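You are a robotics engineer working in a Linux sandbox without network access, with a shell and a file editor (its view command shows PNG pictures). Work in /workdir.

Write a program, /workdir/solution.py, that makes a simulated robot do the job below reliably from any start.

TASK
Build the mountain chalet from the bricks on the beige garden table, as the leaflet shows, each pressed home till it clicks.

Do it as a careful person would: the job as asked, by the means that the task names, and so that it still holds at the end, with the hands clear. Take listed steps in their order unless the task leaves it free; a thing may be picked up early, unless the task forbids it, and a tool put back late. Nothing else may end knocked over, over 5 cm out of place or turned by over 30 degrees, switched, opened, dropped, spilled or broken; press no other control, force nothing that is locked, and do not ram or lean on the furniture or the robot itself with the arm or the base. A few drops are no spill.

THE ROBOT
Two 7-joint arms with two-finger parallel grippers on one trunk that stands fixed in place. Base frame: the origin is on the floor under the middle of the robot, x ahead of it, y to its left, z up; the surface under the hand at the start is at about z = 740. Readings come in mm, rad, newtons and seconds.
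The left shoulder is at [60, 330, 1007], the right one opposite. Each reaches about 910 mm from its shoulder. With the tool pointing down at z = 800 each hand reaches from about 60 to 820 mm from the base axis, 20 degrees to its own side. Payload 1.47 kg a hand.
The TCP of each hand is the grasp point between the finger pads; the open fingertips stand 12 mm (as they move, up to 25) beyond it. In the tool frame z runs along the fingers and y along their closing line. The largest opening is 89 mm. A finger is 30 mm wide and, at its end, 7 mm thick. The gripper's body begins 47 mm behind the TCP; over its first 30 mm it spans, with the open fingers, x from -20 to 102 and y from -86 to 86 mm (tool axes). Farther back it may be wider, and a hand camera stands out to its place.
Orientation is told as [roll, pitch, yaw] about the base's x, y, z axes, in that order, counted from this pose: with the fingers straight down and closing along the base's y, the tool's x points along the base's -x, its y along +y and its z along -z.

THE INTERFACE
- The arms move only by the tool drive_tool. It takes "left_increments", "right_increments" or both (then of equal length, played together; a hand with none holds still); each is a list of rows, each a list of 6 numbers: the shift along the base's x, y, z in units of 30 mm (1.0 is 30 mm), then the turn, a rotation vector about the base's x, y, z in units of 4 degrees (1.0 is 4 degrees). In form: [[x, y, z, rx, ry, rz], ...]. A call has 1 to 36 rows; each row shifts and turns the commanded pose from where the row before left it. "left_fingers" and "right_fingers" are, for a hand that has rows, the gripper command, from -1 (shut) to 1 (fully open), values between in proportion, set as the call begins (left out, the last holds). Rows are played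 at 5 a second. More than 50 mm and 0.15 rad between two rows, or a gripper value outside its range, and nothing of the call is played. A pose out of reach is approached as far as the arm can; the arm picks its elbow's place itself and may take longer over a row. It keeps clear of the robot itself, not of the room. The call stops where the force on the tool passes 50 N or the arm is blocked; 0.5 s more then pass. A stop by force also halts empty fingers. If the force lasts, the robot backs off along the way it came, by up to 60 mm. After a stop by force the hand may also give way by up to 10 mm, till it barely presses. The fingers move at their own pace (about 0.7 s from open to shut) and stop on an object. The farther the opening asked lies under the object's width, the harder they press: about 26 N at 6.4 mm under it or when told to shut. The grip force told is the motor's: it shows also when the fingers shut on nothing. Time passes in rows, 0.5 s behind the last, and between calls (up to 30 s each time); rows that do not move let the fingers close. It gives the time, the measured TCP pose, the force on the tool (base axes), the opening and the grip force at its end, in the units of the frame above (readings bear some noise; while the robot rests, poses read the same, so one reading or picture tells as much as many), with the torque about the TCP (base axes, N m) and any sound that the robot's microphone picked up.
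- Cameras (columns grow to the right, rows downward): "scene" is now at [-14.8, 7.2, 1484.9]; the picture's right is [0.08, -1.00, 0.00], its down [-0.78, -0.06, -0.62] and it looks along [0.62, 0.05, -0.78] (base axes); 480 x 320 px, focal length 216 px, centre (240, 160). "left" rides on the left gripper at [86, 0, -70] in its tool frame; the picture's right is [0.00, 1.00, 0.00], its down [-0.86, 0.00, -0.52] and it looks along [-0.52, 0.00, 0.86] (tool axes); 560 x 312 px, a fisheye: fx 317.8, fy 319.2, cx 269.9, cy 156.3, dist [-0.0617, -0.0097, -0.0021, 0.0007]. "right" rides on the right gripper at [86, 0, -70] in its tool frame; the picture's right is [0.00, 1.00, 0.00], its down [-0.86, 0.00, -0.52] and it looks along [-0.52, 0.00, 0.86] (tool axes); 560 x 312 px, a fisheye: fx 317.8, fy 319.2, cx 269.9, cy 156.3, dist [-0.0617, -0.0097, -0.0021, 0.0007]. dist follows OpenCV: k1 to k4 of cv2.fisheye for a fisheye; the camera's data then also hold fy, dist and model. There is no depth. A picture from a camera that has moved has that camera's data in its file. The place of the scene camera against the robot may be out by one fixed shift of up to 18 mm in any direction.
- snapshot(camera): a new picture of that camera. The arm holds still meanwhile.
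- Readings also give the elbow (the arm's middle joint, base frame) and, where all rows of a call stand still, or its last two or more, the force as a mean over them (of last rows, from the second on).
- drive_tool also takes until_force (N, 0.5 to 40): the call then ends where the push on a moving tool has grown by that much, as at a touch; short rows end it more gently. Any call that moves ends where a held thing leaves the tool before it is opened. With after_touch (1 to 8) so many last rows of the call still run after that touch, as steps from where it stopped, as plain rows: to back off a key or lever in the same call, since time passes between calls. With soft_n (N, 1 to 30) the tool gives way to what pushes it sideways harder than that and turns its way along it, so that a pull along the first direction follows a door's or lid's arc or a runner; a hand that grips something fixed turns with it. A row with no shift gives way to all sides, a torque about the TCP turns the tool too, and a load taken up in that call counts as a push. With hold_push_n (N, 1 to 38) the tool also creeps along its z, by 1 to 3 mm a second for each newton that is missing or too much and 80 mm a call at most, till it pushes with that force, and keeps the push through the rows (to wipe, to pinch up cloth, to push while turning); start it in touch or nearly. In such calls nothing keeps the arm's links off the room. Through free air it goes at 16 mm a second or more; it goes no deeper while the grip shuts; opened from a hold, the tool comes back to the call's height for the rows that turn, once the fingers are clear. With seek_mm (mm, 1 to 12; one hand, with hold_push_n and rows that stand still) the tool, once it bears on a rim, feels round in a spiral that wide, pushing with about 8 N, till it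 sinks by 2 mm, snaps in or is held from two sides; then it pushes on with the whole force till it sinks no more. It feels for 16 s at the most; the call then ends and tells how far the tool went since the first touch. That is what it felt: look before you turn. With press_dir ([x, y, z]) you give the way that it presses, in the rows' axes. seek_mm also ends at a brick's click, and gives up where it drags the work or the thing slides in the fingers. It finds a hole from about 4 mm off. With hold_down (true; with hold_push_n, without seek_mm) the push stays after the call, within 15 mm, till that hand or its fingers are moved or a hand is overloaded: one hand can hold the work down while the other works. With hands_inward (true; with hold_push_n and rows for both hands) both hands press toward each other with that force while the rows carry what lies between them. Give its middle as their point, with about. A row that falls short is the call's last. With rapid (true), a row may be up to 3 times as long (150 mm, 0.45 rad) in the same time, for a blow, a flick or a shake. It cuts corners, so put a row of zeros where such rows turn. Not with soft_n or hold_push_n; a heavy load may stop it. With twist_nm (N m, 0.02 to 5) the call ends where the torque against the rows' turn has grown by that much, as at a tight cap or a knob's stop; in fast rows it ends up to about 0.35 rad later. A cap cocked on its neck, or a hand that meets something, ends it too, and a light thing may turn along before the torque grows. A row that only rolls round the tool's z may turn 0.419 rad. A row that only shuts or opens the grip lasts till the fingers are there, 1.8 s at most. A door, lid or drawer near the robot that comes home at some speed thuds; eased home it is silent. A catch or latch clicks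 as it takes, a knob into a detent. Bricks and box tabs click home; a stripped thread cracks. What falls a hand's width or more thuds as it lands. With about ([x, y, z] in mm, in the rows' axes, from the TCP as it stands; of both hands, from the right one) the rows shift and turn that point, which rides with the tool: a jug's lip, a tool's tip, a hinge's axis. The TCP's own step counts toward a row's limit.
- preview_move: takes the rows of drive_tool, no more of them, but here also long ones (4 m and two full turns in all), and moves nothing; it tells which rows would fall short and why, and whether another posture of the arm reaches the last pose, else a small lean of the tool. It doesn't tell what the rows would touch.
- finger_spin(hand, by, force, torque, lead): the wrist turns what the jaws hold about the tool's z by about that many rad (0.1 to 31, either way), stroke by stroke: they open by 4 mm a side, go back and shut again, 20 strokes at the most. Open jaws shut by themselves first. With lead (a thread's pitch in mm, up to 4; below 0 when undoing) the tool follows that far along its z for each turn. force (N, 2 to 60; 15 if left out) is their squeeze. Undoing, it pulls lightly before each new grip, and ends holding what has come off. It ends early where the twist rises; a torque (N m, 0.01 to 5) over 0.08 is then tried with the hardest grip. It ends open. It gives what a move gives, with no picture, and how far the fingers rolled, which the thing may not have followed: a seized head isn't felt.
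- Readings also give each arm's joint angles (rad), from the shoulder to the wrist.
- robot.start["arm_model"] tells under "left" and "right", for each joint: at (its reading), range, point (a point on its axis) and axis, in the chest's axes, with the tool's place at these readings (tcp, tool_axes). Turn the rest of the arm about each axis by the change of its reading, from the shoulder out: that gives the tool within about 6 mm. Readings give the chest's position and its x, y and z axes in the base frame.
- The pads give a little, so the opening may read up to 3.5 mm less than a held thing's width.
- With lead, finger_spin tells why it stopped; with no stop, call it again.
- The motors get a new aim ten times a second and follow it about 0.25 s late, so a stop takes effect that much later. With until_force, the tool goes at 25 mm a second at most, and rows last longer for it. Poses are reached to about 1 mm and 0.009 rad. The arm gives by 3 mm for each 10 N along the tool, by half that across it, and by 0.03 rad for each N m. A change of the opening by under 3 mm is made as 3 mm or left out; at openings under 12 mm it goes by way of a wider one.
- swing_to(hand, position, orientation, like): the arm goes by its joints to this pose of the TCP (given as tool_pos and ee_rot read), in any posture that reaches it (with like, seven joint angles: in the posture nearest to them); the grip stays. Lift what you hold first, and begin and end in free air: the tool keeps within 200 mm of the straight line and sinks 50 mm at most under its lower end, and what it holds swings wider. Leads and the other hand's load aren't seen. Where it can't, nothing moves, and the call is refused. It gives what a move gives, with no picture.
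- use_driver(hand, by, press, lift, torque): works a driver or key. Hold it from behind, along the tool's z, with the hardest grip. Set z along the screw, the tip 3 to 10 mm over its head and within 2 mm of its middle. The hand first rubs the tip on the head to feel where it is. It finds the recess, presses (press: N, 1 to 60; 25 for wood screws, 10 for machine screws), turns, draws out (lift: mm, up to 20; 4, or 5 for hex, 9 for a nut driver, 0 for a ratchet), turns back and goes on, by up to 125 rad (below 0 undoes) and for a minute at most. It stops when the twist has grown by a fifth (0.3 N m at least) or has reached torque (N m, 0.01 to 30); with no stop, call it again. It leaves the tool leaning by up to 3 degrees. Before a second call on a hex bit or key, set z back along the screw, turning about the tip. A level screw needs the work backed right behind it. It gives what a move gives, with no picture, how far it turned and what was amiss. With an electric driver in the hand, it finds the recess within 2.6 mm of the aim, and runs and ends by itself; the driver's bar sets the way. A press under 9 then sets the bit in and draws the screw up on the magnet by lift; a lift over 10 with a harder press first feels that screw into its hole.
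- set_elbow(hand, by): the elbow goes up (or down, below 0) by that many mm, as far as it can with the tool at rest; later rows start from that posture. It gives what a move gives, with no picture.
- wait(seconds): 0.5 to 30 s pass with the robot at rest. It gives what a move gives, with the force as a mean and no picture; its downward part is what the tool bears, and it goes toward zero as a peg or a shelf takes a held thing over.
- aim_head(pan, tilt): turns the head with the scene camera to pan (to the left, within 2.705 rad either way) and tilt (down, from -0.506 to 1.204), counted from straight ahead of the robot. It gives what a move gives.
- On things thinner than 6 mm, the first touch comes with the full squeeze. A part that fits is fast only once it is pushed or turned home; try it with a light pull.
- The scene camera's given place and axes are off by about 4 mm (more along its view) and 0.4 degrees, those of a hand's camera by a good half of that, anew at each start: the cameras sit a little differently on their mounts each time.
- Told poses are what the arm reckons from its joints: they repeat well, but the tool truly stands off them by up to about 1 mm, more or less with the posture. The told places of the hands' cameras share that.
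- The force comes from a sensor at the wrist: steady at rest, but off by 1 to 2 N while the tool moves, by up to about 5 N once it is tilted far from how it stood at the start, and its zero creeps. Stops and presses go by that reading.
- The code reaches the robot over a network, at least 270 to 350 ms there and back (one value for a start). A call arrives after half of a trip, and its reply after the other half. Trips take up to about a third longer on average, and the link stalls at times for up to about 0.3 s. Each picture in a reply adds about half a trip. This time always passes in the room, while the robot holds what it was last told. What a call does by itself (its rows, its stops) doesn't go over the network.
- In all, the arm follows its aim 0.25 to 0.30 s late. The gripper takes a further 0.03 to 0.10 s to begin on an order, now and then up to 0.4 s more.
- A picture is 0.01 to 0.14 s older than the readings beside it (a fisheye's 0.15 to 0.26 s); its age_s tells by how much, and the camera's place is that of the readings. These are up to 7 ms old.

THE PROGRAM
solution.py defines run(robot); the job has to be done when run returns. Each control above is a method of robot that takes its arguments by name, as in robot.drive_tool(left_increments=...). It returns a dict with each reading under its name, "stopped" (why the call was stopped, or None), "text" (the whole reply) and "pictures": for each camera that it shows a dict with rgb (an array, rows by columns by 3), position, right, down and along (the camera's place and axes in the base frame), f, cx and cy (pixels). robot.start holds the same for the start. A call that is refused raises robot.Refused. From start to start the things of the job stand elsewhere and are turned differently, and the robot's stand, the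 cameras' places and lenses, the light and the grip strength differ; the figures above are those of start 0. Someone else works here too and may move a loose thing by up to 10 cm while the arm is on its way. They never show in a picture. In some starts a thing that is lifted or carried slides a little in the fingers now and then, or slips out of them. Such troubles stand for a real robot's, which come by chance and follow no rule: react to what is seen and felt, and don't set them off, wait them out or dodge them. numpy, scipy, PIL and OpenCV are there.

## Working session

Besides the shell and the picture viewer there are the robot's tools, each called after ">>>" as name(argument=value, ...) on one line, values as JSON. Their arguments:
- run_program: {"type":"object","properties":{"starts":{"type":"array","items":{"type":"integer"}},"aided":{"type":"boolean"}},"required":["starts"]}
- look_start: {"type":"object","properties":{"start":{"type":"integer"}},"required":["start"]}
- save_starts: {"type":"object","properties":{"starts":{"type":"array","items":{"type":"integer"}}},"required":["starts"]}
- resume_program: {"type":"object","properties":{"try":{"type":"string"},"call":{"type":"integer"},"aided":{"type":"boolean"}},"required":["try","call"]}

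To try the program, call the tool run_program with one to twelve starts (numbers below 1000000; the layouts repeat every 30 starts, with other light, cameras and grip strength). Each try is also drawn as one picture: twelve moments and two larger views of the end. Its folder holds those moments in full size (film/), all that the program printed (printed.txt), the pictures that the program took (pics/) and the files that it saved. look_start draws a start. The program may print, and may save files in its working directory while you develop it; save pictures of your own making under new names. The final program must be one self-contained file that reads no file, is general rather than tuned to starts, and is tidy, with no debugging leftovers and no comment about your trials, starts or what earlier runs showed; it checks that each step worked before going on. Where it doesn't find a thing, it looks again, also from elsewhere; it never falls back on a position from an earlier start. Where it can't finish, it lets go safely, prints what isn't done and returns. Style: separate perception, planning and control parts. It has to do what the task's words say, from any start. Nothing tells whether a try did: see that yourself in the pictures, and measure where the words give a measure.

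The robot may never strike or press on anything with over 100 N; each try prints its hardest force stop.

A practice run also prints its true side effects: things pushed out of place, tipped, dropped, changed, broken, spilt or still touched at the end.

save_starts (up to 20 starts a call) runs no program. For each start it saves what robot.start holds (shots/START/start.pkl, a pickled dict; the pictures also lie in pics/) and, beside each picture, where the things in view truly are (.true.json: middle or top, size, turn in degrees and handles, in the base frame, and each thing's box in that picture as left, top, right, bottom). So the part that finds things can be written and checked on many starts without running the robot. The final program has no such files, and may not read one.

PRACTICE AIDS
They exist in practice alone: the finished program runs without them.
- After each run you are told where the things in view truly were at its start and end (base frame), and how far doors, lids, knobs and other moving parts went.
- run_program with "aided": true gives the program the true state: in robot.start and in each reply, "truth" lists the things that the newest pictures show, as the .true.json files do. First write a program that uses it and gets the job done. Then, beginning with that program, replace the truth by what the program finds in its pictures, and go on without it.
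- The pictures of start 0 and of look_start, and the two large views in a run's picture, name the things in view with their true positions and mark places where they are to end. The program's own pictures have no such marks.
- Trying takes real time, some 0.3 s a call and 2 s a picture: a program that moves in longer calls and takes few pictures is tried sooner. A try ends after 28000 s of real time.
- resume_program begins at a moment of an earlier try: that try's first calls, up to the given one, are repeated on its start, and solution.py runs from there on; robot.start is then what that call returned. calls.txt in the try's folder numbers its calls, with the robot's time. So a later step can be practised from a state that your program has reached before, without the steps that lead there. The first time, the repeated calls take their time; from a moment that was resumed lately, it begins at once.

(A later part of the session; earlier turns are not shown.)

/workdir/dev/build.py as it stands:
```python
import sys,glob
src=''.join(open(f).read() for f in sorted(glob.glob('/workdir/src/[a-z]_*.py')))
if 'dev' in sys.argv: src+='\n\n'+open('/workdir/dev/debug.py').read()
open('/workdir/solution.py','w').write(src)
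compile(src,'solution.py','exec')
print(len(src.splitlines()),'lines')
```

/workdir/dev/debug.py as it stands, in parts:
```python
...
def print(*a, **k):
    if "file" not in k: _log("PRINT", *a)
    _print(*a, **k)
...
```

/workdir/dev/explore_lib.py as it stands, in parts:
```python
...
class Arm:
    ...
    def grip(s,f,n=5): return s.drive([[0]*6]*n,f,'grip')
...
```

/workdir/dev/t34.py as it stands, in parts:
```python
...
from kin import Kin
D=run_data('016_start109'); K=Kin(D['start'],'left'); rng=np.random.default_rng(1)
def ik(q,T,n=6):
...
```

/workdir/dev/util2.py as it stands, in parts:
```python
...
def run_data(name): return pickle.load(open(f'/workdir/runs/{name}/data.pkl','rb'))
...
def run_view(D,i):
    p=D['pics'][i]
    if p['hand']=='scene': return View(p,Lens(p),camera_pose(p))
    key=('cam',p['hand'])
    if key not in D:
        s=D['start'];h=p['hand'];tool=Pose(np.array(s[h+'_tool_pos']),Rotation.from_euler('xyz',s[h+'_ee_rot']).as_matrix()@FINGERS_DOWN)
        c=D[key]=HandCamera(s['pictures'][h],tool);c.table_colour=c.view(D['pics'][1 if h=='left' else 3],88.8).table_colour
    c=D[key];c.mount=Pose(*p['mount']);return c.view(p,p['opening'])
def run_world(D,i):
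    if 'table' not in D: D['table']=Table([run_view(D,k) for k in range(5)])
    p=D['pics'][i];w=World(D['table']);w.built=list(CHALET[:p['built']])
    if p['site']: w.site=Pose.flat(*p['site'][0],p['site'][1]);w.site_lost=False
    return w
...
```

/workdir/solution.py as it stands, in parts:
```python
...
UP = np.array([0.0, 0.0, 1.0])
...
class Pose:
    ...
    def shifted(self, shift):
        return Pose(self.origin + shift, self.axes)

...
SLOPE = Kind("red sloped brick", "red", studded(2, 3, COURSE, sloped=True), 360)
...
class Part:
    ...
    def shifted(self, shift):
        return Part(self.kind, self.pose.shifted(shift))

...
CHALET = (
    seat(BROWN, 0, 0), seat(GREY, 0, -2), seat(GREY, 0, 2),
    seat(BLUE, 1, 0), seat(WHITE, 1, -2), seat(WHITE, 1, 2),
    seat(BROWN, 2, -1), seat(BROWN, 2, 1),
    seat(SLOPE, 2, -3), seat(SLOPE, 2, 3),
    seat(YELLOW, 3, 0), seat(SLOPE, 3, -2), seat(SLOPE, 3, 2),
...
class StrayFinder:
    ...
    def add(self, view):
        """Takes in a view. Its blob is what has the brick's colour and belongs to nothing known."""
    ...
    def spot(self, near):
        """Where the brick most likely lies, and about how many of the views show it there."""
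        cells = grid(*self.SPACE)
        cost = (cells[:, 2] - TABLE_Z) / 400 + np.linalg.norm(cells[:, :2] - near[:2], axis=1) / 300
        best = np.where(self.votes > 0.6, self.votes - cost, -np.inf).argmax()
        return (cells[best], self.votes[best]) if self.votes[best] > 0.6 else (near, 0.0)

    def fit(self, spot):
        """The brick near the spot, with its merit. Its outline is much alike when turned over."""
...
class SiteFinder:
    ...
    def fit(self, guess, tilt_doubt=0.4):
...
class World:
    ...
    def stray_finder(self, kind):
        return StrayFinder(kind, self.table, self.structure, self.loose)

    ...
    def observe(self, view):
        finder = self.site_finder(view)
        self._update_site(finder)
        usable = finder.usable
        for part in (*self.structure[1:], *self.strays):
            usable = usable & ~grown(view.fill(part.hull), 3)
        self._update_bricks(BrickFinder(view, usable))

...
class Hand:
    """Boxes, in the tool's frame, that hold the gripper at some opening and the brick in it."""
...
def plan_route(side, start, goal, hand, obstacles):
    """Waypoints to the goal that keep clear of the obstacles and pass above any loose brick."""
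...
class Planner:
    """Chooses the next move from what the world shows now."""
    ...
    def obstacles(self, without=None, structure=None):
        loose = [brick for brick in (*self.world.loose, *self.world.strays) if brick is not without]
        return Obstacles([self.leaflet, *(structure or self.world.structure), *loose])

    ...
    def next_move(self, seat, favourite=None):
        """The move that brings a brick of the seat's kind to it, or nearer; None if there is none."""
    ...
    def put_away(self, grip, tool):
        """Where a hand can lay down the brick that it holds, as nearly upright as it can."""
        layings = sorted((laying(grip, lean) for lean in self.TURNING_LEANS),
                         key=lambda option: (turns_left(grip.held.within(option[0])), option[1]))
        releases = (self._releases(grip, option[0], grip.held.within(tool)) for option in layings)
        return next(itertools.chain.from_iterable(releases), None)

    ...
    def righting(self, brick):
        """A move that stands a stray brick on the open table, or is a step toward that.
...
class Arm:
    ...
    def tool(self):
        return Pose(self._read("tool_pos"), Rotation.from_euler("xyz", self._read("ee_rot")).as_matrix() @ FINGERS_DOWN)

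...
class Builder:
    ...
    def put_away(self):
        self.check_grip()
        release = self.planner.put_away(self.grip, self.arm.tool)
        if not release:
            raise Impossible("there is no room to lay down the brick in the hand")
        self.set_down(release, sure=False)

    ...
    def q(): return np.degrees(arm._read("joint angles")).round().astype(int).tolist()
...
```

>>> run_program(starts=[0], aided=true)

```text
start 0: the program ran to its end; ended at 130 s after 38 calls; force stops 0; side effects: none; picture: runs/017_start0/film.png
truly, at the start (base frame, mm): green base plate middle [604.0, -111.0, 745.0], turned 97.0 degrees; grey two-by-three brick middle [581.0, 401.0, 752.0], turned 31.0 degrees; brown two-by-three brick middle [450.0, 43.0, 752.0], turned -89.0 degrees; grey two-by-three brick middle [525.0, 155.0, 752.0], turned 139.0 degrees; white two-by-three brick middle [555.0, 476.0, 752.0], turned -164.0 degrees; blue two-by-three brick middle [451.0, -311.0, 752.0], turned 43.0 degrees; white two-by-three brick middle [676.0, 196.0, 752.0], turned -126.0 degrees; brown two-by-three brick middle [692.0, 304.0, 752.0], turned 30.0 degrees; brown two-by-three brick middle [441.0, -239.0, 752.0], turned 164.0 degrees; red two-by-three sloped brick middle [725.0, -265.0, 752.0], turned 173.0 degrees; red two-by-three sloped brick middle [628.0, 330.0, 752.0], turned -166.0 degrees; yellow two-by-three brick middle [456.0, -146.0, 752.0], turned 154.0 degrees; red two-by-three sloped brick middle [472.0, 289.0, 752.0], turned -69.0 degrees; red two-by-three sloped brick middle [809.0, 322.0, 752.0], turned -143.0 degrees; red two-by-three sloped brick middle [544.0, 51.0, 752.0], turned 79.0 degrees; red two-by-three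 sloped brick middle [633.0, 109.0, 752.0], turned 158.0 degrees
truly, at the end (base frame, mm): green base plate middle [604.0, -111.0, 745.0], turned 97.0 degrees; grey two-by-three brick middle [581.0, 401.0, 752.0], turned 31.0 degrees; brown two-by-three brick middle [450.0, 43.0, 752.0], turned -89.0 degrees; grey two-by-three brick middle [525.0, 155.0, 752.0], turned 139.0 degrees; white two-by-three brick middle [555.0, 476.0, 752.0], turned -164.0 degrees; blue two-by-three brick middle [451.0, -311.0, 752.0], turned 43.0 degrees; white two-by-three brick middle [676.0, 196.0, 752.0], turned -126.0 degrees; brown two-by-three brick middle [692.0, 304.0, 752.0], turned 30.0 degrees; brown two-by-three brick middle [441.0, -239.0, 752.0], turned 164.0 degrees; red two-by-three sloped brick middle [725.0, -265.0, 752.0], turned 173.0 degrees; red two-by-three sloped brick middle [628.0, 330.0, 752.0], turned -166.0 degrees; yellow two-by-three brick middle [456.0, -146.0, 752.0], turned 154.0 degrees; red two-by-three sloped brick middle [472.0, 289.0, 752.0], turned -69.0 degrees; red two-by-three sloped brick middle [809.0, 322.0, 752.0], turned -143.0 degrees; red two-by-three sloped brick middle [544.0, 51.0, 752.0], turned 79.0 degrees; red two-by-three sloped brick middle [633.0, 109.0, 752.0], turned 158.0 degrees
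600,300 tw0  ok5s [-1, 25, 4, 111, -2, 45, 1] ok3s [8, 32, -6, 145, -2, -53, 4] ok3s [-2, 25, 5, 111, -3, 44, 2]
600,300 tw25  ok2s [2, 25, 1, 111, -1, 45, 25] ok3s [80, 75, -80, 141, -35, -37, 106] ok3s [-3, 25, 7, 111, -5, 44, 28]
600,300 tw-25  ok3s [-11, 25, 15, 111, -10, 45, -18] ok3s [-69, 56, 63, 144, -1, -31, -63] ok3s [-7, 25, 11, 111, -7, 45, -21]
600,300 tw50  ok4s [5, 25, -2, 111, 1, 45, 49] ok3s [53, 29, -39, 126, -81, 34, 140] ok3s [6, 25, -3, 111, 1, 44, 49]
600,300 tw-50  ok4s [-10, 25, 14, 111, -9, 45, -44] ok3s [-71, 49, 67, 129, 53, 12, -126] ok3s [-9, 25, 13, 111, -8, 45, -45]
600,300 tw75  ok5s [11, 25, -9, 111, 6, 45, 71] ok3s [50, 37, -33, 111, -48, 53, 130] ok3s [12, 25, -9, 111, 5, 45, 72]
560,60 tw0  ok4s [17, 30, 13, 103, -9, 49, 6] ok3s [44, 35, -18, 140, -7, -50, 13] ok3s [10, 31, 21, 103, -14, 48, 9]
560,60 tw25  ok2s [14, 30, 16, 104, -11, 47, 32] ok3s [55, 24, -22, 125, -129, 25, 158] ok3s [16, 30, 14, 104, -9, 47, 31]
560,60 tw-25  ok3s [9, 31, 23, 104, -16, 48, -14] ok3s [-34, 50, 53, 138, -16, -29, -43] ok3s [11, 30, 20, 104, -14, 48, -16]
560,60 tw50  ok4s [23, 29, 6, 103, -4, 48, 52] ok3s [68, 30, -29, 120, -82, 36, 138] ok3s [24, 29, 5, 104, -4, 47, 52]
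560,60 tw-50  ok4s [8, 31, 23, 104, -16, 48, -39] ok3s [-47, 60, 68, 127, 14, 7, -95] ok3s [10, 31, 21, 103, -14, 48, -40]
560,60 tw75  ok5s [30, 29, -1, 104, 1, 47, 74] ok3s [68, 39, -26, 105, -50, 56, 129] ok3s [30, 29, -2, 104, 1, 47, 75]
```

```bash
cd /workdir && sed -i 's/^_DROPS = .*/_DROPS = 0.45/' dev/debug.py && python dev/build.py dev && cp solution.py dev/solution_018.py && rm -rf dev/src_018 && cp -r src dev/src_018 && cat > dev/t35.py <<'EOF'
# replay of the job code against stored pictures for smoke-testing
from util2 import *
D=run_data('016_start109'); w=run_world(D,90); P=Planner(w)
F=w.stray_finder(SLOPE)
for i in (90,91,92): F.add(run_view(D,i)); spot,n=F.spot(np.array([600,73,740.]))
s=F.fit(spot); b=s.part; print(b.middle,b.pose.tilt,s.merit,b.standing,w.height)
w.strays.append(b); w.observe(run_view(D,92)); print([(q.kind.name,q.middle) for q in w.loose])
m=P.righting(b); print(m.grip.tool.origin,m.release.origin)
print(P.put_away(m.grip,m.grip.tool).origin)
r=plan_route(m.grip.side,m.grip.tool,m.release.shifted(18*UP),Hand(47,m.grip.held),P.obstacles(without=b)); print([t.origin for t in r])
D=run_data('016_start109'); w=run_world(D,6); w.built=[]; w.site=run_world(D,20).site; w.site_lost=False
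for i in range(1,5): w.observe(run_view(D,i))
print(len(w.loose)); P=Planner(w); m=P.next_move(CHALET[0]); print(m.grip.tool.origin, m.seat is not None)
EOF
cd dev && python t35.py && python -m pyflakes ../solution.py 2>/dev/null | head
```

```text
2267 lines
[609.59 127.1  747.84] 140.05021867989555 1.702487737568859 False 106.5
[('small grey brick', array([578.57,  26.88, 749.6 ]))]
[593.81 124.31 768.3 ] [595.32 132.68 775.09]
[539.61 103.32 775.09]
[array([593.81, 124.31, 814.95]), array([595.32, 132.68, 814.95]), array([595.32, 132.68, 793.09])]
16
[ 628.56 -212.7   770.73] True
```

>>> run_program(starts=[113,114,115,116,117,118,119,120,121,122,123,124], aided=true)

```text
start 113: the program ran to its end; ended at 952 s after 404 calls; force stops 0; side effects: none; picture: runs/018_start113/film.png
truly, at the start (base frame, mm): green base plate middle [669.0, 69.0, 745.0], turned -88.0 degrees; grey two-by-three brick middle [591.0, 459.0, 752.0], turned -90.0 degrees; brown two-by-three brick middle [601.0, -112.0, 752.0], turned -139.0 degrees; grey two-by-three brick middle [627.0, 321.0, 752.0], turned 42.0 degrees; white two-by-three brick middle [578.0, 165.0, 752.0], turned 61.0 degrees; blue two-by-three brick middle [500.0, -191.0, 752.0], turned -125.0 degrees; white two-by-three brick middle [743.0, 201.0, 752.0], turned 92.0 degrees; brown two-by-three brick middle [491.0, 229.0, 752.0], turned 74.0 degrees; brown two-by-three brick middle [681.0, -261.0, 752.0], turned 81.0 degrees; red two-by-three sloped brick middle [513.0, -273.0, 752.0], turned -45.0 degrees; red two-by-three sloped brick middle [697.0, 391.0, 752.0], turned 105.0 degrees; yellow two-by-three brick middle [759.0, 59.0, 752.0], turned -67.0 degrees; red two-by-three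 sloped brick middle [673.0, 212.0, 752.0], turned 130.0 degrees; red two-by-three sloped brick middle [493.0, 127.0, 752.0], turned -108.0 degrees; red two-by-three sloped brick middle [760.0, -113.0, 752.0], turned 22.0 degrees; red two-by-three sloped brick middle [513.0, 413.0, 752.0], turned 52.0 degrees
truly, at the end (base frame, mm): green base plate middle [668.0, 69.0, 745.0], turned -89.0 degrees; grey two-by-three brick middle [677.0, 37.0, 758.0], turned 1.0 degrees; brown two-by-three brick middle [676.0, 69.0, 758.0], turned 1.0 degrees; grey two-by-three brick middle [676.0, 101.0, 758.0], turned 1.0 degrees; white two-by-three brick middle [578.0, 165.0, 752.0], turned 61.0 degrees; blue two-by-three brick middle [580.0, 261.0, 764.0], turned 7.0 degrees; white two-by-three brick middle [743.0, 201.0, 752.0], turned 92.0 degrees; brown two-by-three brick middle [491.0, 229.0, 752.0], turned 74.0 degrees; brown two-by-three brick middle [681.0, -261.0, 752.0], turned 81.0 degrees; red two-by-three sloped brick middle [513.0, -273.0, 752.0], turned -45.0 degrees; red two-by-three sloped brick middle [697.0, 391.0, 752.0], turned 105.0 degrees; yellow two-by-three brick middle [759.0, 59.0, 752.0], turned -67.0 degrees; red two-by-three sloped brick middle [673.0, 212.0, 752.0], turned 130.0 degrees; red two-by-three sloped brick middle [493.0, 127.0, 752.0], turned -108.0 degrees; red two-by-three sloped brick middle [760.0, -113.0, 752.0], turned 22.0 degrees; red two-by-three sloped brick middle [513.0, 413.0, 752.0], turned 52.0 degrees
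brown brick: the brick has slipped out of the fingers
grey brick: the brick has slipped out of the fingers
blue brick: the brick has slipped out of the fingers
the left arm did not get there: out of reach
blue brick: the left arm did not get there: out of reach
the left arm did not get there: out of reach
blue brick: the left arm did not get there: out of reach
the left arm did not get there: out of reach
blue brick: the left arm did not get there: out of reach
the left arm did not get there: out of reach
blue brick: the left arm did not get there: out of reach
the left arm did not get there: out of reach
blue brick: the left arm did not get there: out of reach
the left arm did not get there: out of reach
blue brick: the left arm did not get there: out of reach
the left arm did not get there: out of reach
blue brick: the left arm did not get there: out of reach
the left arm did not get there: out of reach
blue brick: the left arm did not get there: out of reach
the left arm did not get there: out of reach
blue brick: the left arm did not get there: out of reach
the left arm did not get there: out of reach
blue brick: the left arm did not get there: out of reach
blue brick: the left arm did not get there: out of reach
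blue brick: the left arm did not get there: out of reach
blue brick: the left arm did not get there: out of reach
blue brick: the left arm did not get there: out of reach
blue brick: the left arm did not get there: out of reach
blue brick: the left arm did not get there: out of reach
blue brick: the left arm did not get there: out of reach
blue brick: the left arm did not get there: out of reach
blue brick: the left arm did not get there: out of reach
blue brick: the left arm did not get there: out of reach
blue brick: the left arm did not get there: out of reach
blue brick: the left arm did not get there: out of reach
blue brick: the left arm did not get there: out of reach
blue brick: the left arm did not get there: out of reach
blue brick: the left arm did not get there: out of reach
blue brick: the left arm did not get there: out of reach
blue brick: the left arm did not get there: out of reach
Not done: 13 bricks are not set in, since the next blue brick could not be set in.
the left arm did not get there: out of reach
built 3 pics 122 real 2490s cpu 107s {'calls': 276, 'n_calibrate': 2, 'n_pick': 35, 'drops': 3, 'n_back_off': 30, 'n_recover': 31, 'n_fill': 3, 'pressTrue': 3, 'n_set_down': 2}

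start 114: the program ran to its end; ended at 947 s after 399 calls; force stops 0; side effects: chalet on the floor; picture: runs/018_start114/film.png
truly, at the start (base frame, mm): green base plate middle [727.0, 18.0, 745.0], turned -70.0 degrees; grey two-by-three brick middle [898.0, 341.0, 752.0], turned 169.0 degrees; brown two-by-three brick middle [517.0, 55.0, 752.0], turned 94.0 degrees; grey two-by-three brick middle [600.0, 288.0, 752.0], turned -43.0 degrees; white two-by-three brick middle [525.0, 281.0, 752.0], turned -47.0 degrees; blue two-by-three brick middle [696.0, -104.0, 752.0], turned 102.0 degrees; white two-by-three brick middle [506.0, 403.0, 752.0], turned 59.0 degrees; brown two-by-three brick middle [681.0, 406.0, 752.0], turned -88.0 degrees; brown two-by-three brick middle [548.0, -90.0, 752.0], turned 159.0 degrees; red two-by-three sloped brick middle [737.0, -225.0, 752.0], turned 136.0 degrees; red two-by-three sloped brick middle [646.0, 185.0, 752.0], turned -104.0 degrees; yellow two-by-three brick middle [733.0, -298.0, 752.0], turned 148.0 degrees; red two-by-three sloped brick middle [744.0, 324.0, 752.0], turned 81.0 degrees; red two-by-three sloped brick middle [756.0, 457.0, 752.0], turned -23.0 degrees; red two-by-three sloped brick middle [580.0, -244.0, 752.0], turned 64.0 degrees; red two-by-three sloped brick middle [689.0, 259.0, 752.0], turned -136.0 degrees
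truly, at the end (base frame, mm): green base plate middle [638.0, 17.0, 745.0], turned -73.0 degrees; grey two-by-three brick middle [655.0, -12.0, 758.0], turned 17.0 degrees; grey two-by-three brick middle [637.0, 49.0, 758.0], turned -163.0 degrees; white two-by-three brick middle [446.0, 19.0, 12.0], turned -59.0 degrees; blue two-by-three brick middle [646.0, 19.0, 777.0], turned 17.0 degrees; white two-by-three brick middle [637.0, 49.0, 777.0], turned 17.0 degrees; brown two-by-three brick middle [681.0, 406.0, 752.0], turned -88.0 degrees; brown two-by-three brick middle [548.0, -90.0, 752.0], turned 159.0 degrees; red two-by-three sloped brick middle [737.0, -225.0, 752.0], turned 136.0 degrees; red two-by-three sloped brick middle [646.0, 185.0, 752.0], turned -104.0 degrees; yellow two-by-three brick middle [733.0, -298.0, 752.0], turned 148.0 degrees; red two-by-three sloped brick middle [744.0, 324.0, 752.0], turned 81.0 degrees; red two-by-three sloped brick middle [756.0, 457.0, 752.0], turned -23.0 degrees; red two-by-three sloped brick middle [580.0, -244.0, 752.0], turned 64.0 degrees; red two-by-three sloped brick middle [689.0, 259.0, 752.0], turned -136.0 degrees; grey two-by-two brick middle [607.0, 118.0, 752.0], turned 133.0 degrees
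grey brick: the brick has slipped out of the fingers
the left arm did not get there: out of reach
the left arm did not get there: out of reach
grey brick: the fingers did not get round the brick
the right arm did not get there: out of reach
the right arm did not get there: out of reach
the right arm did not get there: out of reach
the right arm did not get there: out of reach
blue brick: the brick has slipped out of the fingers
white brick: the brick has slipped out of the fingers
Not done: 11 bricks are not set in, since a white brick is nowhere to be seen or reached.
built 5 pics 116 real 2574s cpu 55s {'calls': 267, 'n_calibrate': 2, 'n_draw_site_nearer': 2, 'n_pick': 13, 'n_fill': 5, 'pressTrue': 5, 'drops': 3, 'n_back_off': 4, 'n_recover': 6, 'n_set_down': 4, 'pressFalse': 1, 'n_search': 2}

start 115: the program ran to its end; ended at 1339 s after 601 calls; force stops 0; side effects: none; picture: runs/018_start115/film.png
truly, at the start (base frame, mm): green base plate middle [673.0, 56.0, 745.0], turned 180.0 degrees; grey two-by-three brick middle [453.0, 416.0, 752.0], turned 179.0 degrees; brown two-by-three brick middle [637.0, -230.0, 752.0], turned 117.0 degrees; grey two-by-three brick middle [449.0, 145.0, 752.0], turned -76.0 degrees; white two-by-three brick middle [475.0, 265.0, 752.0], turned 150.0 degrees; blue two-by-three brick middle [677.0, 171.0, 752.0], turned 100.0 degrees; white two-by-three brick middle [613.0, 220.0, 752.0], turned 3.0 degrees; brown two-by-three brick middle [582.0, 512.0, 752.0], turned 7.0 degrees; brown two-by-three brick middle [587.0, -121.0, 752.0], turned 100.0 degrees; red two-by-three sloped brick middle [457.0, -170.0, 752.0], turned 108.0 degrees; red two-by-three sloped brick middle [463.0, 359.0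, 752.0], turned -67.0 degrees; yellow two-by-three brick middle [554.0, -16.0, 752.0], turned 47.0 degrees; red two-by-three sloped brick middle [609.0, 419.0, 752.0], turned -69.0 degrees; red two-by-three sloped brick middle [527.0, 101.0, 752.0], turned 125.0 degrees; red two-by-three sloped brick middle [742.0, -198.0, 752.0], turned -44.0 degrees; red two-by-three sloped brick middle [627.0, 328.0, 752.0], turned 165.0 degrees
truly, at the end (base frame, mm): green base plate middle [644.0, 59.0, 745.0], turned -179.0 degrees; grey two-by-three brick middle [676.0, 68.0, 758.0], turned -89.0 degrees; brown two-by-three brick middle [628.0, 67.0, 797.0], turned 91.0 degrees; grey two-by-three brick middle [612.0, 66.0, 758.0], turned -89.0 degrees; white two-by-three brick middle [676.0, 68.0, 777.0], turned -89.0 degrees; blue two-by-three brick middle [644.0, 67.0, 777.0], turned 91.0 degrees; white two-by-three brick middle [612.0, 66.0, 777.0], turned 91.0 degrees; brown two-by-three brick middle [660.0, 67.0, 797.0], turned 91.0 degrees; brown two-by-three brick middle [644.0, 67.0, 758.0], turned 91.0 degrees; red two-by-three sloped brick middle [612.0, 66.0, 816.0], turned -179.0 degrees; red two-by-three sloped brick middle [676.0, 68.0, 816.0], turned 1.0 degrees; yellow two-by-three brick middle [644.0, 67.0, 816.0], turned 91.0 degrees; red two-by-three sloped brick middle [628.0, 67.0, 835.0], turned -179.0 degrees; red two-by-three sloped brick middle [596.0, 66.0, 797.0], turned -179.0 degrees; red two-by-three sloped brick middle [660.0, 67.0, 835.0], turned 1.0 degrees; red two-by-three sloped brick middle [692.0, 68.0, 796.0], turned 1.0 degrees
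white brick: the brick has slipped out of the fingers
red sloped brick: the brick has slipped out of the fingers
yellow brick: the brick has slipped out of the fingers
red sloped brick: the brick has slipped out of the fingers
red sloped brick: the brick has slipped out of the fingers
The chalet is built.
built 16 pics 120 real 4082s cpu 81s {'calls': 465, 'n_calibrate': 2, 'n_draw_site_nearer': 1, 'n_pick': 29, 'n_fill': 17, 'pressTrue': 16, 'drops': 3, 'n_back_off': 5, 'n_recover': 10, 'n_set_down': 8, 'pressFalse': 2}

start 116: the program ran to its end; ended at 415 s after 165 calls; force stops 0; side effects: none; picture: runs/018_start116/film.png
truly, at the start (base frame, mm): green base plate middle [688.0, 125.0, 745.0], turned 87.0 degrees; grey two-by-three brick middle [680.0, 258.0, 752.0], turned 123.0 degrees; brown two-by-three brick middle [532.0, -73.0, 752.0], turned -24.0 degrees; grey two-by-three brick middle [498.0, 331.0, 752.0], turned 88.0 degrees; white two-by-three brick middle [661.0, 10.0, 752.0], turned -119.0 degrees; blue two-by-three brick middle [618.0, -155.0, 752.0], turned -2.0 degrees; white two-by-three brick middle [876.0, 388.0, 752.0], turned -15.0 degrees; brown two-by-three brick middle [438.0, 85.0, 752.0], turned -68.0 degrees; brown two-by-three brick middle [596.0, -243.0, 752.0], turned -167.0 degrees; red two-by-three sloped brick middle [704.0, -238.0, 752.0], turned 108.0 degrees; red two-by-three sloped brick middle [489.0, 230.0, 752.0], turned -99.0 degrees; yellow two-by-three brick middle [466.0, -78.0, 752.0], turned 101.0 degrees; red two-by-three sloped brick middle [621.0, 326.0, 752.0], turned 101.0 degrees; red two-by-three sloped brick middle [527.0, 501.0, 752.0], turned 67.0 degrees; red two-by-three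 sloped brick middle [607.0, -66.0, 752.0], turned 143.0 degrees; red two-by-three sloped brick middle [478.0, 5.0, 752.0], turned 143.0 degrees
truly, at the end (base frame, mm): green base plate middle [688.0, 125.0, 745.0], turned 87.0 degrees; grey two-by-three brick middle [680.0, 258.0, 752.0], turned 123.0 degrees; brown two-by-three brick middle [580.0, 239.0, 752.0], turned -102.0 degrees; grey two-by-three brick middle [498.0, 331.0, 752.0], turned 88.0 degrees; white two-by-three brick middle [661.0, 10.0, 752.0], turned -119.0 degrees; blue two-by-three brick middle [618.0, -155.0, 752.0], turned -2.0 degrees; white two-by-three brick middle [876.0, 388.0, 752.0], turned -15.0 degrees; brown two-by-three brick middle [438.0, 85.0, 752.0], turned -68.0 degrees; brown two-by-three brick middle [596.0, -243.0, 752.0], turned -167.0 degrees; red two-by-three sloped brick middle [704.0, -238.0, 752.0], turned 108.0 degrees; red two-by-three sloped brick middle [489.0, 230.0, 752.0], turned -99.0 degrees; yellow two-by-three brick middle [466.0, -78.0, 752.0], turned 101.0 degrees; red two-by-three sloped brick middle [621.0, 326.0, 752.0], turned 101.0 degrees; red two-by-three sloped brick middle [527.0, 501.0, 752.0], turned 67.0 degrees; red two-by-three sloped brick middle [607.0, -66.0, 752.0], turned 143.0 degrees; red two-by-three sloped brick middle [478.0, 5.0, 752.0], turned 143.0 degrees
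brown brick: the brick has slipped out of the fingers
brown brick: the left arm did not get there: out of reach
brown brick: the left arm did not get there: out of reach
brown brick: the left arm did not get there: out of reach
brown brick: the left arm did not get there: out of reach
brown brick: the left arm did not get there: out of reach
brown brick: the left arm did not get there: out of reach
brown brick: the left arm did not get there: out of reach
brown brick: the left arm did not get there: out of reach
brown brick: the left arm did not get there: out of reach
the left arm did not get there: out of reach
brown brick: the left arm did not get there: out of reach
the left arm did not get there: out of reach
brown brick: the left arm did not get there: out of reach
the left arm did not get there: out of reach
brown brick: the left arm did not get there: out of reach
brown brick: the left arm did not get there: out of reach
brown brick: the left arm did not get there: out of reach
brown brick: the left arm did not get there: out of reach
brown brick: the left arm did not get there: out of reach
brown brick: the left arm did not get there: out of reach
brown brick: the left arm did not get there: out of reach
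Not done: 16 bricks are not set in, since the next brown brick could not be set in.
the left arm did not get there: out of reach
built 0 pics 34 real 1073s cpu 31s {'calls': 123, 'n_calibrate': 2, 'n_pick': 6, 'drops': 1, 'n_back_off': 19, 'n_recover': 6, 'n_set_down': 14, 'n_put_away': 11, 'n_fill': 2, 'n_draw_site_nearer': 7}

start 117: the program ran to its end; ended at 1929 s after 729 calls; force stops 0; side effects: chalet on the floor; picture: runs/018_start117/film.png
truly, at the start (base frame, mm): green base plate middle [500.0, -147.0, 745.0], turned -151.0 degrees; grey two-by-three brick middle [634.0, -109.0, 752.0], turned -6.0 degrees; brown two-by-three brick middle [714.0, -399.0, 752.0], turned -47.0 degrees; grey two-by-three brick middle [454.0, 34.0, 752.0], turned -89.0 degrees; white two-by-three brick middle [600.0, 194.0, 752.0], turned -65.0 degrees; blue two-by-three brick middle [448.0, -290.0, 752.0], turned -162.0 degrees; white two-by-three brick middle [618.0, 377.0, 752.0], turned 42.0 degrees; brown two-by-three brick middle [706.0, 155.0, 752.0], turned 177.0 degrees; brown two-by-three brick middle [646.0, -218.0, 752.0], turned -52.0 degrees; red two-by-three sloped brick middle [493.0, -356.0, 752.0], turned -102.0 degrees; red two-by-three sloped brick middle [526.0, 77.0, 752.0], turned 172.0 degrees; yellow two-by-three brick middle [659.0, -325.0, 752.0], turned 85.0 degrees; red two-by-three sloped brick middle [436.0, 107.0, 752.0], turned -172.0 degrees; red two-by-three sloped brick middle [673.0, -11.0, 752.0], turned -11.0 degrees; red two-by-three sloped brick middle [585.0, -359.0, 752.0], turned -65.0 degrees; red two-by-three sloped brick middle [663.0, 296.0, 752.0], turned -13.0 degrees
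truly, at the end (base frame, mm): green base plate middle [503.0, -145.0, 745.0], turned -152.0 degrees; grey two-by-three brick middle [535.0, -137.0, 758.0], turned -62.0 degrees; brown two-by-three brick middle [521.0, -144.0, 797.0], turned 118.0 degrees; grey two-by-three brick middle [479.0, -167.0, 758.0], turned -61.0 degrees; blue two-by-three brick middle [507.0, -152.0, 777.0], turned -62.0 degrees; white two-by-three brick middle [479.0, -167.0, 777.0], turned 119.0 degrees; brown two-by-three brick middle [493.0, -160.0, 797.0], turned -62.0 degrees; brown two-by-three brick middle [507.0, -152.0, 758.0], turned -62.0 degrees; red two-by-three sloped brick middle [549.0, -129.0, 797.0], turned 28.0 degrees; red two-by-three sloped brick middle [465.0, -175.0, 797.0], turned -152.0 degrees; yellow two-by-three brick middle [480.0, -400.0, 756.0], turned -48.0 degrees; red two-by-three sloped brick middle [436.0, 107.0, 752.0], turned -172.0 degrees; red two-by-three sloped brick middle [307.0, -881.0, 6.0], turned 22.0 degrees; red two-by-three sloped brick middle [585.0, -359.0, 752.0], turned -65.0 degrees; red two-by-three sloped brick middle [663.0, 296.0, 752.0], turned -13.0 degrees; grey two-by-two brick middle [722.0, -257.0, 752.0], turned 110.0 degrees
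brown brick: the fingers did not get round the brick
grey brick: the brick has slipped out of the fingers
grey brick: the brick has slipped out of the fingers
blue brick: the brick has slipped out of the fingers
white brick: the brick has slipped out of the fingers
brown brick: the brick has slipped out of the fingers
red sloped brick: the brick has slipped out of the fingers
yellow brick: the brick has slipped out of the fingers
the right arm did not get there: out of reach
the right arm did not get there: out of reach
the right arm did not get there: out of reach
the right arm did not get there: out of reach
the right arm did not get there: out of reach
Not done: 6 bricks are not set in, since the next yellow brick could not be set in.
built 10 pics 211 real 5416s cpu 173s {'calls': 493, 'n_calibrate': 2, 'n_pick': 25, 'n_back_off': 8, 'n_recover': 15, 'n_fill': 10, 'pressTrue': 10, 'drops': 7, 'n_set_down': 7, 'n_search': 10}

start 118: the program ran to its end; ended at 651 s after 247 calls; force stops 0; side effects: none; picture: runs/018_start118/film.png
truly, at the start (base frame, mm): green base plate middle [584.0, 148.0, 745.0], turned 86.0 degrees; grey two-by-three brick middle [697.0, 416.0, 752.0], turned -168.0 degrees; brown two-by-three brick middle [477.0, 56.0, 752.0], turned -31.0 degrees; grey two-by-three brick middle [599.0, 36.0, 752.0], turned 22.0 degrees; white two-by-three brick middle [738.0, 343.0, 752.0], turned -27.0 degrees; blue two-by-three brick middle [593.0, -142.0, 752.0], turned 146.0 degrees; white two-by-three brick middle [498.0, 342.0, 752.0], turned -170.0 degrees; brown two-by-three brick middle [479.0, 195.0, 752.0], turned 88.0 degrees; brown two-by-three brick middle [457.0, -50.0, 752.0], turned -162.0 degrees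; red two-by-three sloped brick middle [568.0, -216.0, 752.0], turned -96.0 degrees; red two-by-three sloped brick middle [542.0, 406.0, 752.0], turned -143.0 degrees; yellow two-by-three brick middle [589.0, -311.0, 752.0], turned -152.0 degrees; red two-by-three sloped brick middle [567.0, 271.0, 752.0], turned 166.0 degrees; red two-by-three sloped brick middle [649.0, 272.0, 752.0], turned 139.0 degrees; red two-by-three sloped brick middle [430.0, -382.0, 752.0], turned 78.0 degrees; red two-by-three sloped brick middle [563.0, -64.0, 752.0], turned 103.0 degrees
truly, at the end (base frame, mm): green base plate middle [584.0, 148.0, 745.0], turned 86.0 degrees; grey two-by-three brick middle [583.0, 114.0, 762.0], turned -5.0 degrees; brown two-by-three brick middle [477.0, 56.0, 752.0], turned -31.0 degrees; grey two-by-three brick middle [594.0, 180.0, 758.0], turned -4.0 degrees; white two-by-three brick middle [738.0, 343.0, 752.0], turned -27.0 degrees; blue two-by-three brick middle [593.0, -142.0, 752.0], turned 146.0 degrees; white two-by-three brick middle [498.0, 342.0, 752.0], turned -170.0 degrees; brown two-by-three brick middle [592.0, 148.0, 758.0], turned 176.0 degrees; brown two-by-three brick middle [457.0, -50.0, 752.0], turned -162.0 degrees; red two-by-three sloped brick middle [568.0, -216.0, 752.0], turned -96.0 degrees; red two-by-three sloped brick middle [542.0, 406.0, 752.0], turned -143.0 degrees; yellow two-by-three brick middle [589.0, -311.0, 752.0], turned -152.0 degrees; red two-by-three sloped brick middle [567.0, 271.0, 752.0], turned 166.0 degrees; red two-by-three sloped brick middle [649.0, 272.0, 752.0], turned 139.0 degrees; red two-by-three sloped brick middle [430.0, -382.0, 752.0], turned 78.0 degrees; red two-by-three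 sloped brick middle [563.0, -64.0, 752.0], turned 103.0 degrees
grey brick: the brick has slipped out of the fingers
Not done: 14 bricks are not set in, since a grey brick is nowhere to be seen or reached.
built 2 pics 101 real 1649s cpu 98s {'calls': 137, 'n_calibrate': 2, 'n_pick': 3, 'n_fill': 2, 'pressTrue': 2, 'drops': 1, 'n_back_off': 1, 'n_recover': 1, 'n_search': 1}

start 119: the program ran to its end; ended at 664 s after 246 calls; force stops 0; side effects: none; picture: runs/018_start119/film.png
truly, at the start (base frame, mm): green base plate middle [698.0, -24.0, 745.0], turned 66.0 degrees; grey two-by-three brick middle [669.0, 349.0, 752.0], turned 81.0 degrees; brown two-by-three brick middle [727.0, -217.0, 752.0], turned -60.0 degrees; grey two-by-three brick middle [656.0, 156.0, 752.0], turned 163.0 degrees; white two-by-three brick middle [496.0, 550.0, 752.0], turned 64.0 degrees; blue two-by-three brick middle [732.0, -293.0, 752.0], turned -154.0 degrees; white two-by-three brick middle [511.0, 270.0, 752.0], turned 148.0 degrees; brown two-by-three brick middle [593.0, 369.0, 752.0], turned -3.0 degrees; brown two-by-three brick middle [589.0, -99.0, 752.0], turned -96.0 degrees; red two-by-three sloped brick middle [562.0, -16.0, 752.0], turned 5.0 degrees; red two-by-three sloped brick middle [605.0, 498.0, 752.0], turned 16.0 degrees; yellow two-by-three brick middle [556.0, 88.0, 752.0], turned -107.0 degrees; red two-by-three sloped brick middle [717.0, 493.0, 752.0], turned -113.0 degrees; red two-by-three sloped brick middle [494.0, 373.0, 752.0], turned -178.0 degrees; red two-by-three sloped brick middle [733.0, -141.0, 752.0], turned 115.0 degrees; red two-by-three sloped brick middle [738.0, 252.0, 752.0], turned 34.0 degrees
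truly, at the end (base frame, mm): green base plate middle [636.0, -24.0, 745.0], turned 65.0 degrees; grey two-by-three brick middle [627.0, -55.0, 762.0], turned 154.0 degrees; brown two-by-three brick middle [643.0, -27.0, 758.0], turned -25.0 degrees; grey two-by-three brick middle [656.0, 2.0, 758.0], turned -25.0 degrees; white two-by-three brick middle [496.0, 550.0, 752.0], turned 64.0 degrees; blue two-by-three brick middle [732.0, -293.0, 752.0], turned -154.0 degrees; white two-by-three brick middle [511.0, 270.0, 752.0], turned 148.0 degrees; brown two-by-three brick middle [593.0, 369.0, 752.0], turned -3.0 degrees; brown two-by-three brick middle [585.0, -103.0, 752.0], turned -95.0 degrees; red two-by-three sloped brick middle [559.0, -15.0, 752.0], turned 1.0 degrees; red two-by-three sloped brick middle [605.0, 498.0, 752.0], turned 16.0 degrees; yellow two-by-three brick middle [556.0, 88.0, 752.0], turned -107.0 degrees; red two-by-three sloped brick middle [717.0, 493.0, 752.0], turned -113.0 degrees; red two-by-three sloped brick middle [494.0, 373.0, 752.0], turned -178.0 degrees; red two-by-three sloped brick middle [733.0, -141.0, 752.0], turned 115.0 degrees; red two-by-three sloped brick middle [738.0, 252.0, 752.0], turned 34.0 degrees
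grey brick: the brick has slipped out of the fingers
Not done: 14 bricks are not set in, since a fallen grey brick cannot be taken up.
built 2 pics 93 real 1655s cpu 79s {'calls': 141, 'n_calibrate': 2, 'n_draw_site_nearer': 1, 'n_pick': 3, 'n_fill': 2, 'pressTrue': 2, 'drops': 1, 'n_back_off': 1, 'n_recover': 2, 'n_search': 1}

start 120: the program ran to its end; ended at 991 s after 405 calls; force stops 0; side effects: chalet on the floor; picture: runs/018_start120/film.png
truly, at the start (base frame, mm): green base plate middle [604.0, -111.0, 745.0], turned 97.0 degrees; grey two-by-three brick middle [581.0, 401.0, 752.0], turned 31.0 degrees; brown two-by-three brick middle [450.0, 43.0, 752.0], turned -89.0 degrees; grey two-by-three brick middle [525.0, 155.0, 752.0], turned 139.0 degrees; white two-by-three brick middle [555.0, 476.0, 752.0], turned -164.0 degrees; blue two-by-three brick middle [451.0, -311.0, 752.0], turned 43.0 degrees; white two-by-three brick middle [676.0, 196.0, 752.0], turned -126.0 degrees; brown two-by-three brick middle [692.0, 304.0, 752.0], turned 30.0 degrees; brown two-by-three brick middle [441.0, -239.0, 752.0], turned 164.0 degrees; red two-by-three sloped brick middle [725.0, -265.0, 752.0], turned 173.0 degrees; red two-by-three sloped brick middle [628.0, 330.0, 752.0], turned -166.0 degrees; yellow two-by-three brick middle [456.0, -146.0, 752.0], turned 154.0 degrees; red two-by-three sloped brick middle [472.0, 289.0, 752.0], turned -69.0 degrees; red two-by-three sloped brick middle [809.0, 322.0, 752.0], turned -143.0 degrees; red two-by-three sloped brick middle [544.0, 51.0, 752.0], turned 79.0 degrees; red two-by-three sloped brick middle [633.0, 109.0, 752.0], turned 158.0 degrees
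truly, at the end (base frame, mm): green base plate middle [606.0, -109.0, 745.0], turned 96.0 degrees; grey two-by-three brick middle [618.0, -140.0, 758.0], turned -174.0 degrees; brown two-by-three brick middle [450.0, 43.0, 752.0], turned -89.0 degrees; grey two-by-three brick middle [611.0, -76.0, 758.0], turned 6.0 degrees; white two-by-three brick middle [347.0, -5.0, 12.0], turned 125.0 degrees; blue two-by-three brick middle [614.0, -108.0, 777.0], turned 6.0 degrees; white two-by-three brick middle [611.0, -76.0, 777.0], turned -174.0 degrees; brown two-by-three brick middle [692.0, 304.0, 752.0], turned 30.0 degrees; red two-by-three sloped brick middle [725.0, -265.0, 752.0], turned 173.0 degrees; red two-by-three sloped brick middle [628.0, 330.0, 752.0], turned -166.0 degrees; yellow two-by-three brick middle [456.0, -146.0, 752.0], turned 154.0 degrees; red two-by-three sloped brick middle [472.0, 289.0, 752.0], turned -69.0 degrees; red two-by-three sloped brick middle [809.0, 322.0, 752.0], turned -143.0 degrees; red two-by-three sloped brick middle [544.0, 51.0, 752.0], turned 79.0 degrees; red two-by-three sloped brick middle [633.0, 109.0, 752.0], turned 158.0 degrees; grey two-by-two brick middle [615.0, -265.0, 752.0], turned -164.0 degrees
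grey brick: the brick has slipped out of the fingers
blue brick: the brick has slipped out of the fingers
blue brick: the right arm did not get there: out of reach
blue brick: the right arm did not get there: out of reach
blue brick: the right arm did not get there: out of reach
blue brick: the right arm did not get there: out of reach
blue brick: the right arm did not get there: out of reach
blue brick: the right arm did not get there: out of reach
blue brick: the right arm did not get there: out of reach
the right arm did not get there: out of reach
white brick: the brick has slipped out of the fingers
white brick: the brick has slipped out of the fingers
Not done: 11 bricks are not set in, since a white brick is nowhere to be seen or reached.
built 5 pics 105 real 2578s cpu 61s {'calls': 287, 'n_calibrate': 2, 'n_pick': 16, 'n_fill': 5, 'pressTrue': 5, 'n_set_down': 14, 'drops': 4, 'n_back_off': 11, 'n_recover': 9, 'n_put_away': 7, 'n_search': 1}

start 121: the program ran to its end; ended at 1324 s after 614 calls; force stops 0; side effects: none; picture: runs/018_start121/film.png
truly, at the start (base frame, mm): green base plate middle [553.0, -91.0, 745.0], turned -103.0 degrees; grey two-by-three brick middle [675.0, -83.0, 752.0], turned 78.0 degrees; brown two-by-three brick middle [537.0, -444.0, 752.0], turned -14.0 degrees; grey two-by-three brick middle [643.0, 330.0, 752.0], turned -145.0 degrees; white two-by-three brick middle [685.0, 259.0, 752.0], turned -35.0 degrees; blue two-by-three brick middle [671.0, -3.0, 752.0], turned -119.0 degrees; white two-by-three brick middle [645.0, 126.0, 752.0], turned -98.0 degrees; brown two-by-three brick middle [601.0, 205.0, 752.0], turned -53.0 degrees; brown two-by-three brick middle [710.0, -251.0,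 752.0], turned -57.0 degrees; red two-by-three sloped brick middle [570.0, -205.0, 752.0], turned 81.0 degrees; red two-by-three sloped brick middle [541.0, 49.0, 752.0], turned -91.0 degrees; yellow two-by-three brick middle [646.0, -445.0, 752.0], turned -82.0 degrees; red two-by-three sloped brick middle [586.0, 131.0, 752.0], turned -5.0 degrees; red two-by-three sloped brick middle [477.0, 254.0, 752.0], turned 165.0 degrees; red two-by-three sloped brick middle [757.0, -139.0, 752.0], turned -112.0 degrees; red two-by-three sloped brick middle [768.0, 252.0, 752.0], turned -147.0 degrees
truly, at the end (base frame, mm): green base plate middle [558.0, -91.0, 745.0], turned -101.0 degrees; red two-by-three sloped brick middle [575.0, -46.0, 797.0], turned 79.0 degrees; red two-by-three sloped brick middle [556.0, -140.0, 797.0], turned -102.0 degrees; yellow two-by-three brick middle [565.0, -93.0, 816.0], turned 168.0 degrees; red two-by-three sloped brick middle [572.0, -61.0, 816.0], turned 78.0 degrees; red two-by-three sloped brick middle [559.0, -124.0, 816.0], turned -102.0 degrees; red two-by-three sloped brick middle [562.0, -108.0, 835.0], turned -102.0 degrees; red two-by-three sloped brick middle [569.0, -77.0, 835.0], turned 79.0 degrees; grey two-by-two brick middle [573.0, -94.0, 854.0], turned -12.0 degrees
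grey brick: the brick has slipped out of the fingers
blue brick: the brick has slipped out of the fingers
white brick: the brick has slipped out of the fingers
red sloped brick: the brick has slipped out of the fingers
yellow brick: the brick has slipped out of the fingers
red sloped brick: the brick has slipped out of the fingers
The chalet is built.
built 16 pics 125 real 4002s cpu 83s {'calls': 475, 'n_calibrate': 2, 'n_pick': 29, 'n_fill': 16, 'pressTrue': 16, 'drops': 6, 'n_back_off': 6, 'n_recover': 12, 'n_set_down': 7, 'pressFalse': 2}

start 122: the program ran to its end; ended at 702 s after 274 calls; force stops 0; side effects: chalet on the floor; picture: runs/018_start122/film.png
truly, at the start (base frame, mm): green base plate middle [639.0, -41.0, 745.0], turned 100.0 degrees; grey two-by-three brick middle [457.0, 361.0, 752.0], turned -152.0 degrees; brown two-by-three brick middle [770.0, -258.0, 752.0], turned 52.0 degrees; grey two-by-three brick middle [472.0, 59.0, 752.0], turned 63.0 degrees; white two-by-three brick middle [784.0, 332.0, 752.0], turned 33.0 degrees; blue two-by-three brick middle [485.0, -361.0, 752.0], turned -7.0 degrees; white two-by-three brick middle [565.0, 231.0, 752.0], turned -86.0 degrees; brown two-by-three brick middle [602.0, 134.0, 752.0], turned -119.0 degrees; brown two-by-three brick middle [618.0, -218.0, 752.0], turned -174.0 degrees; red two-by-three sloped brick middle [511.0, -49.0, 752.0], turned -145.0 degrees; red two-by-three sloped brick middle [473.0, 152.0, 752.0], turned -134.0 degrees; yellow two-by-three brick middle [470.0, -260.0, 752.0], turned -101.0 degrees; red two-by-three sloped brick middle [539.0, 312.0, 752.0], turned 69.0 degrees; red two-by-three sloped brick middle [606.0, 401.0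, 752.0], turned 23.0 degrees; red two-by-three sloped brick middle [595.0, -291.0, 752.0], turned -180.0 degrees; red two-by-three sloped brick middle [692.0, 289.0, 752.0], turned 128.0 degrees
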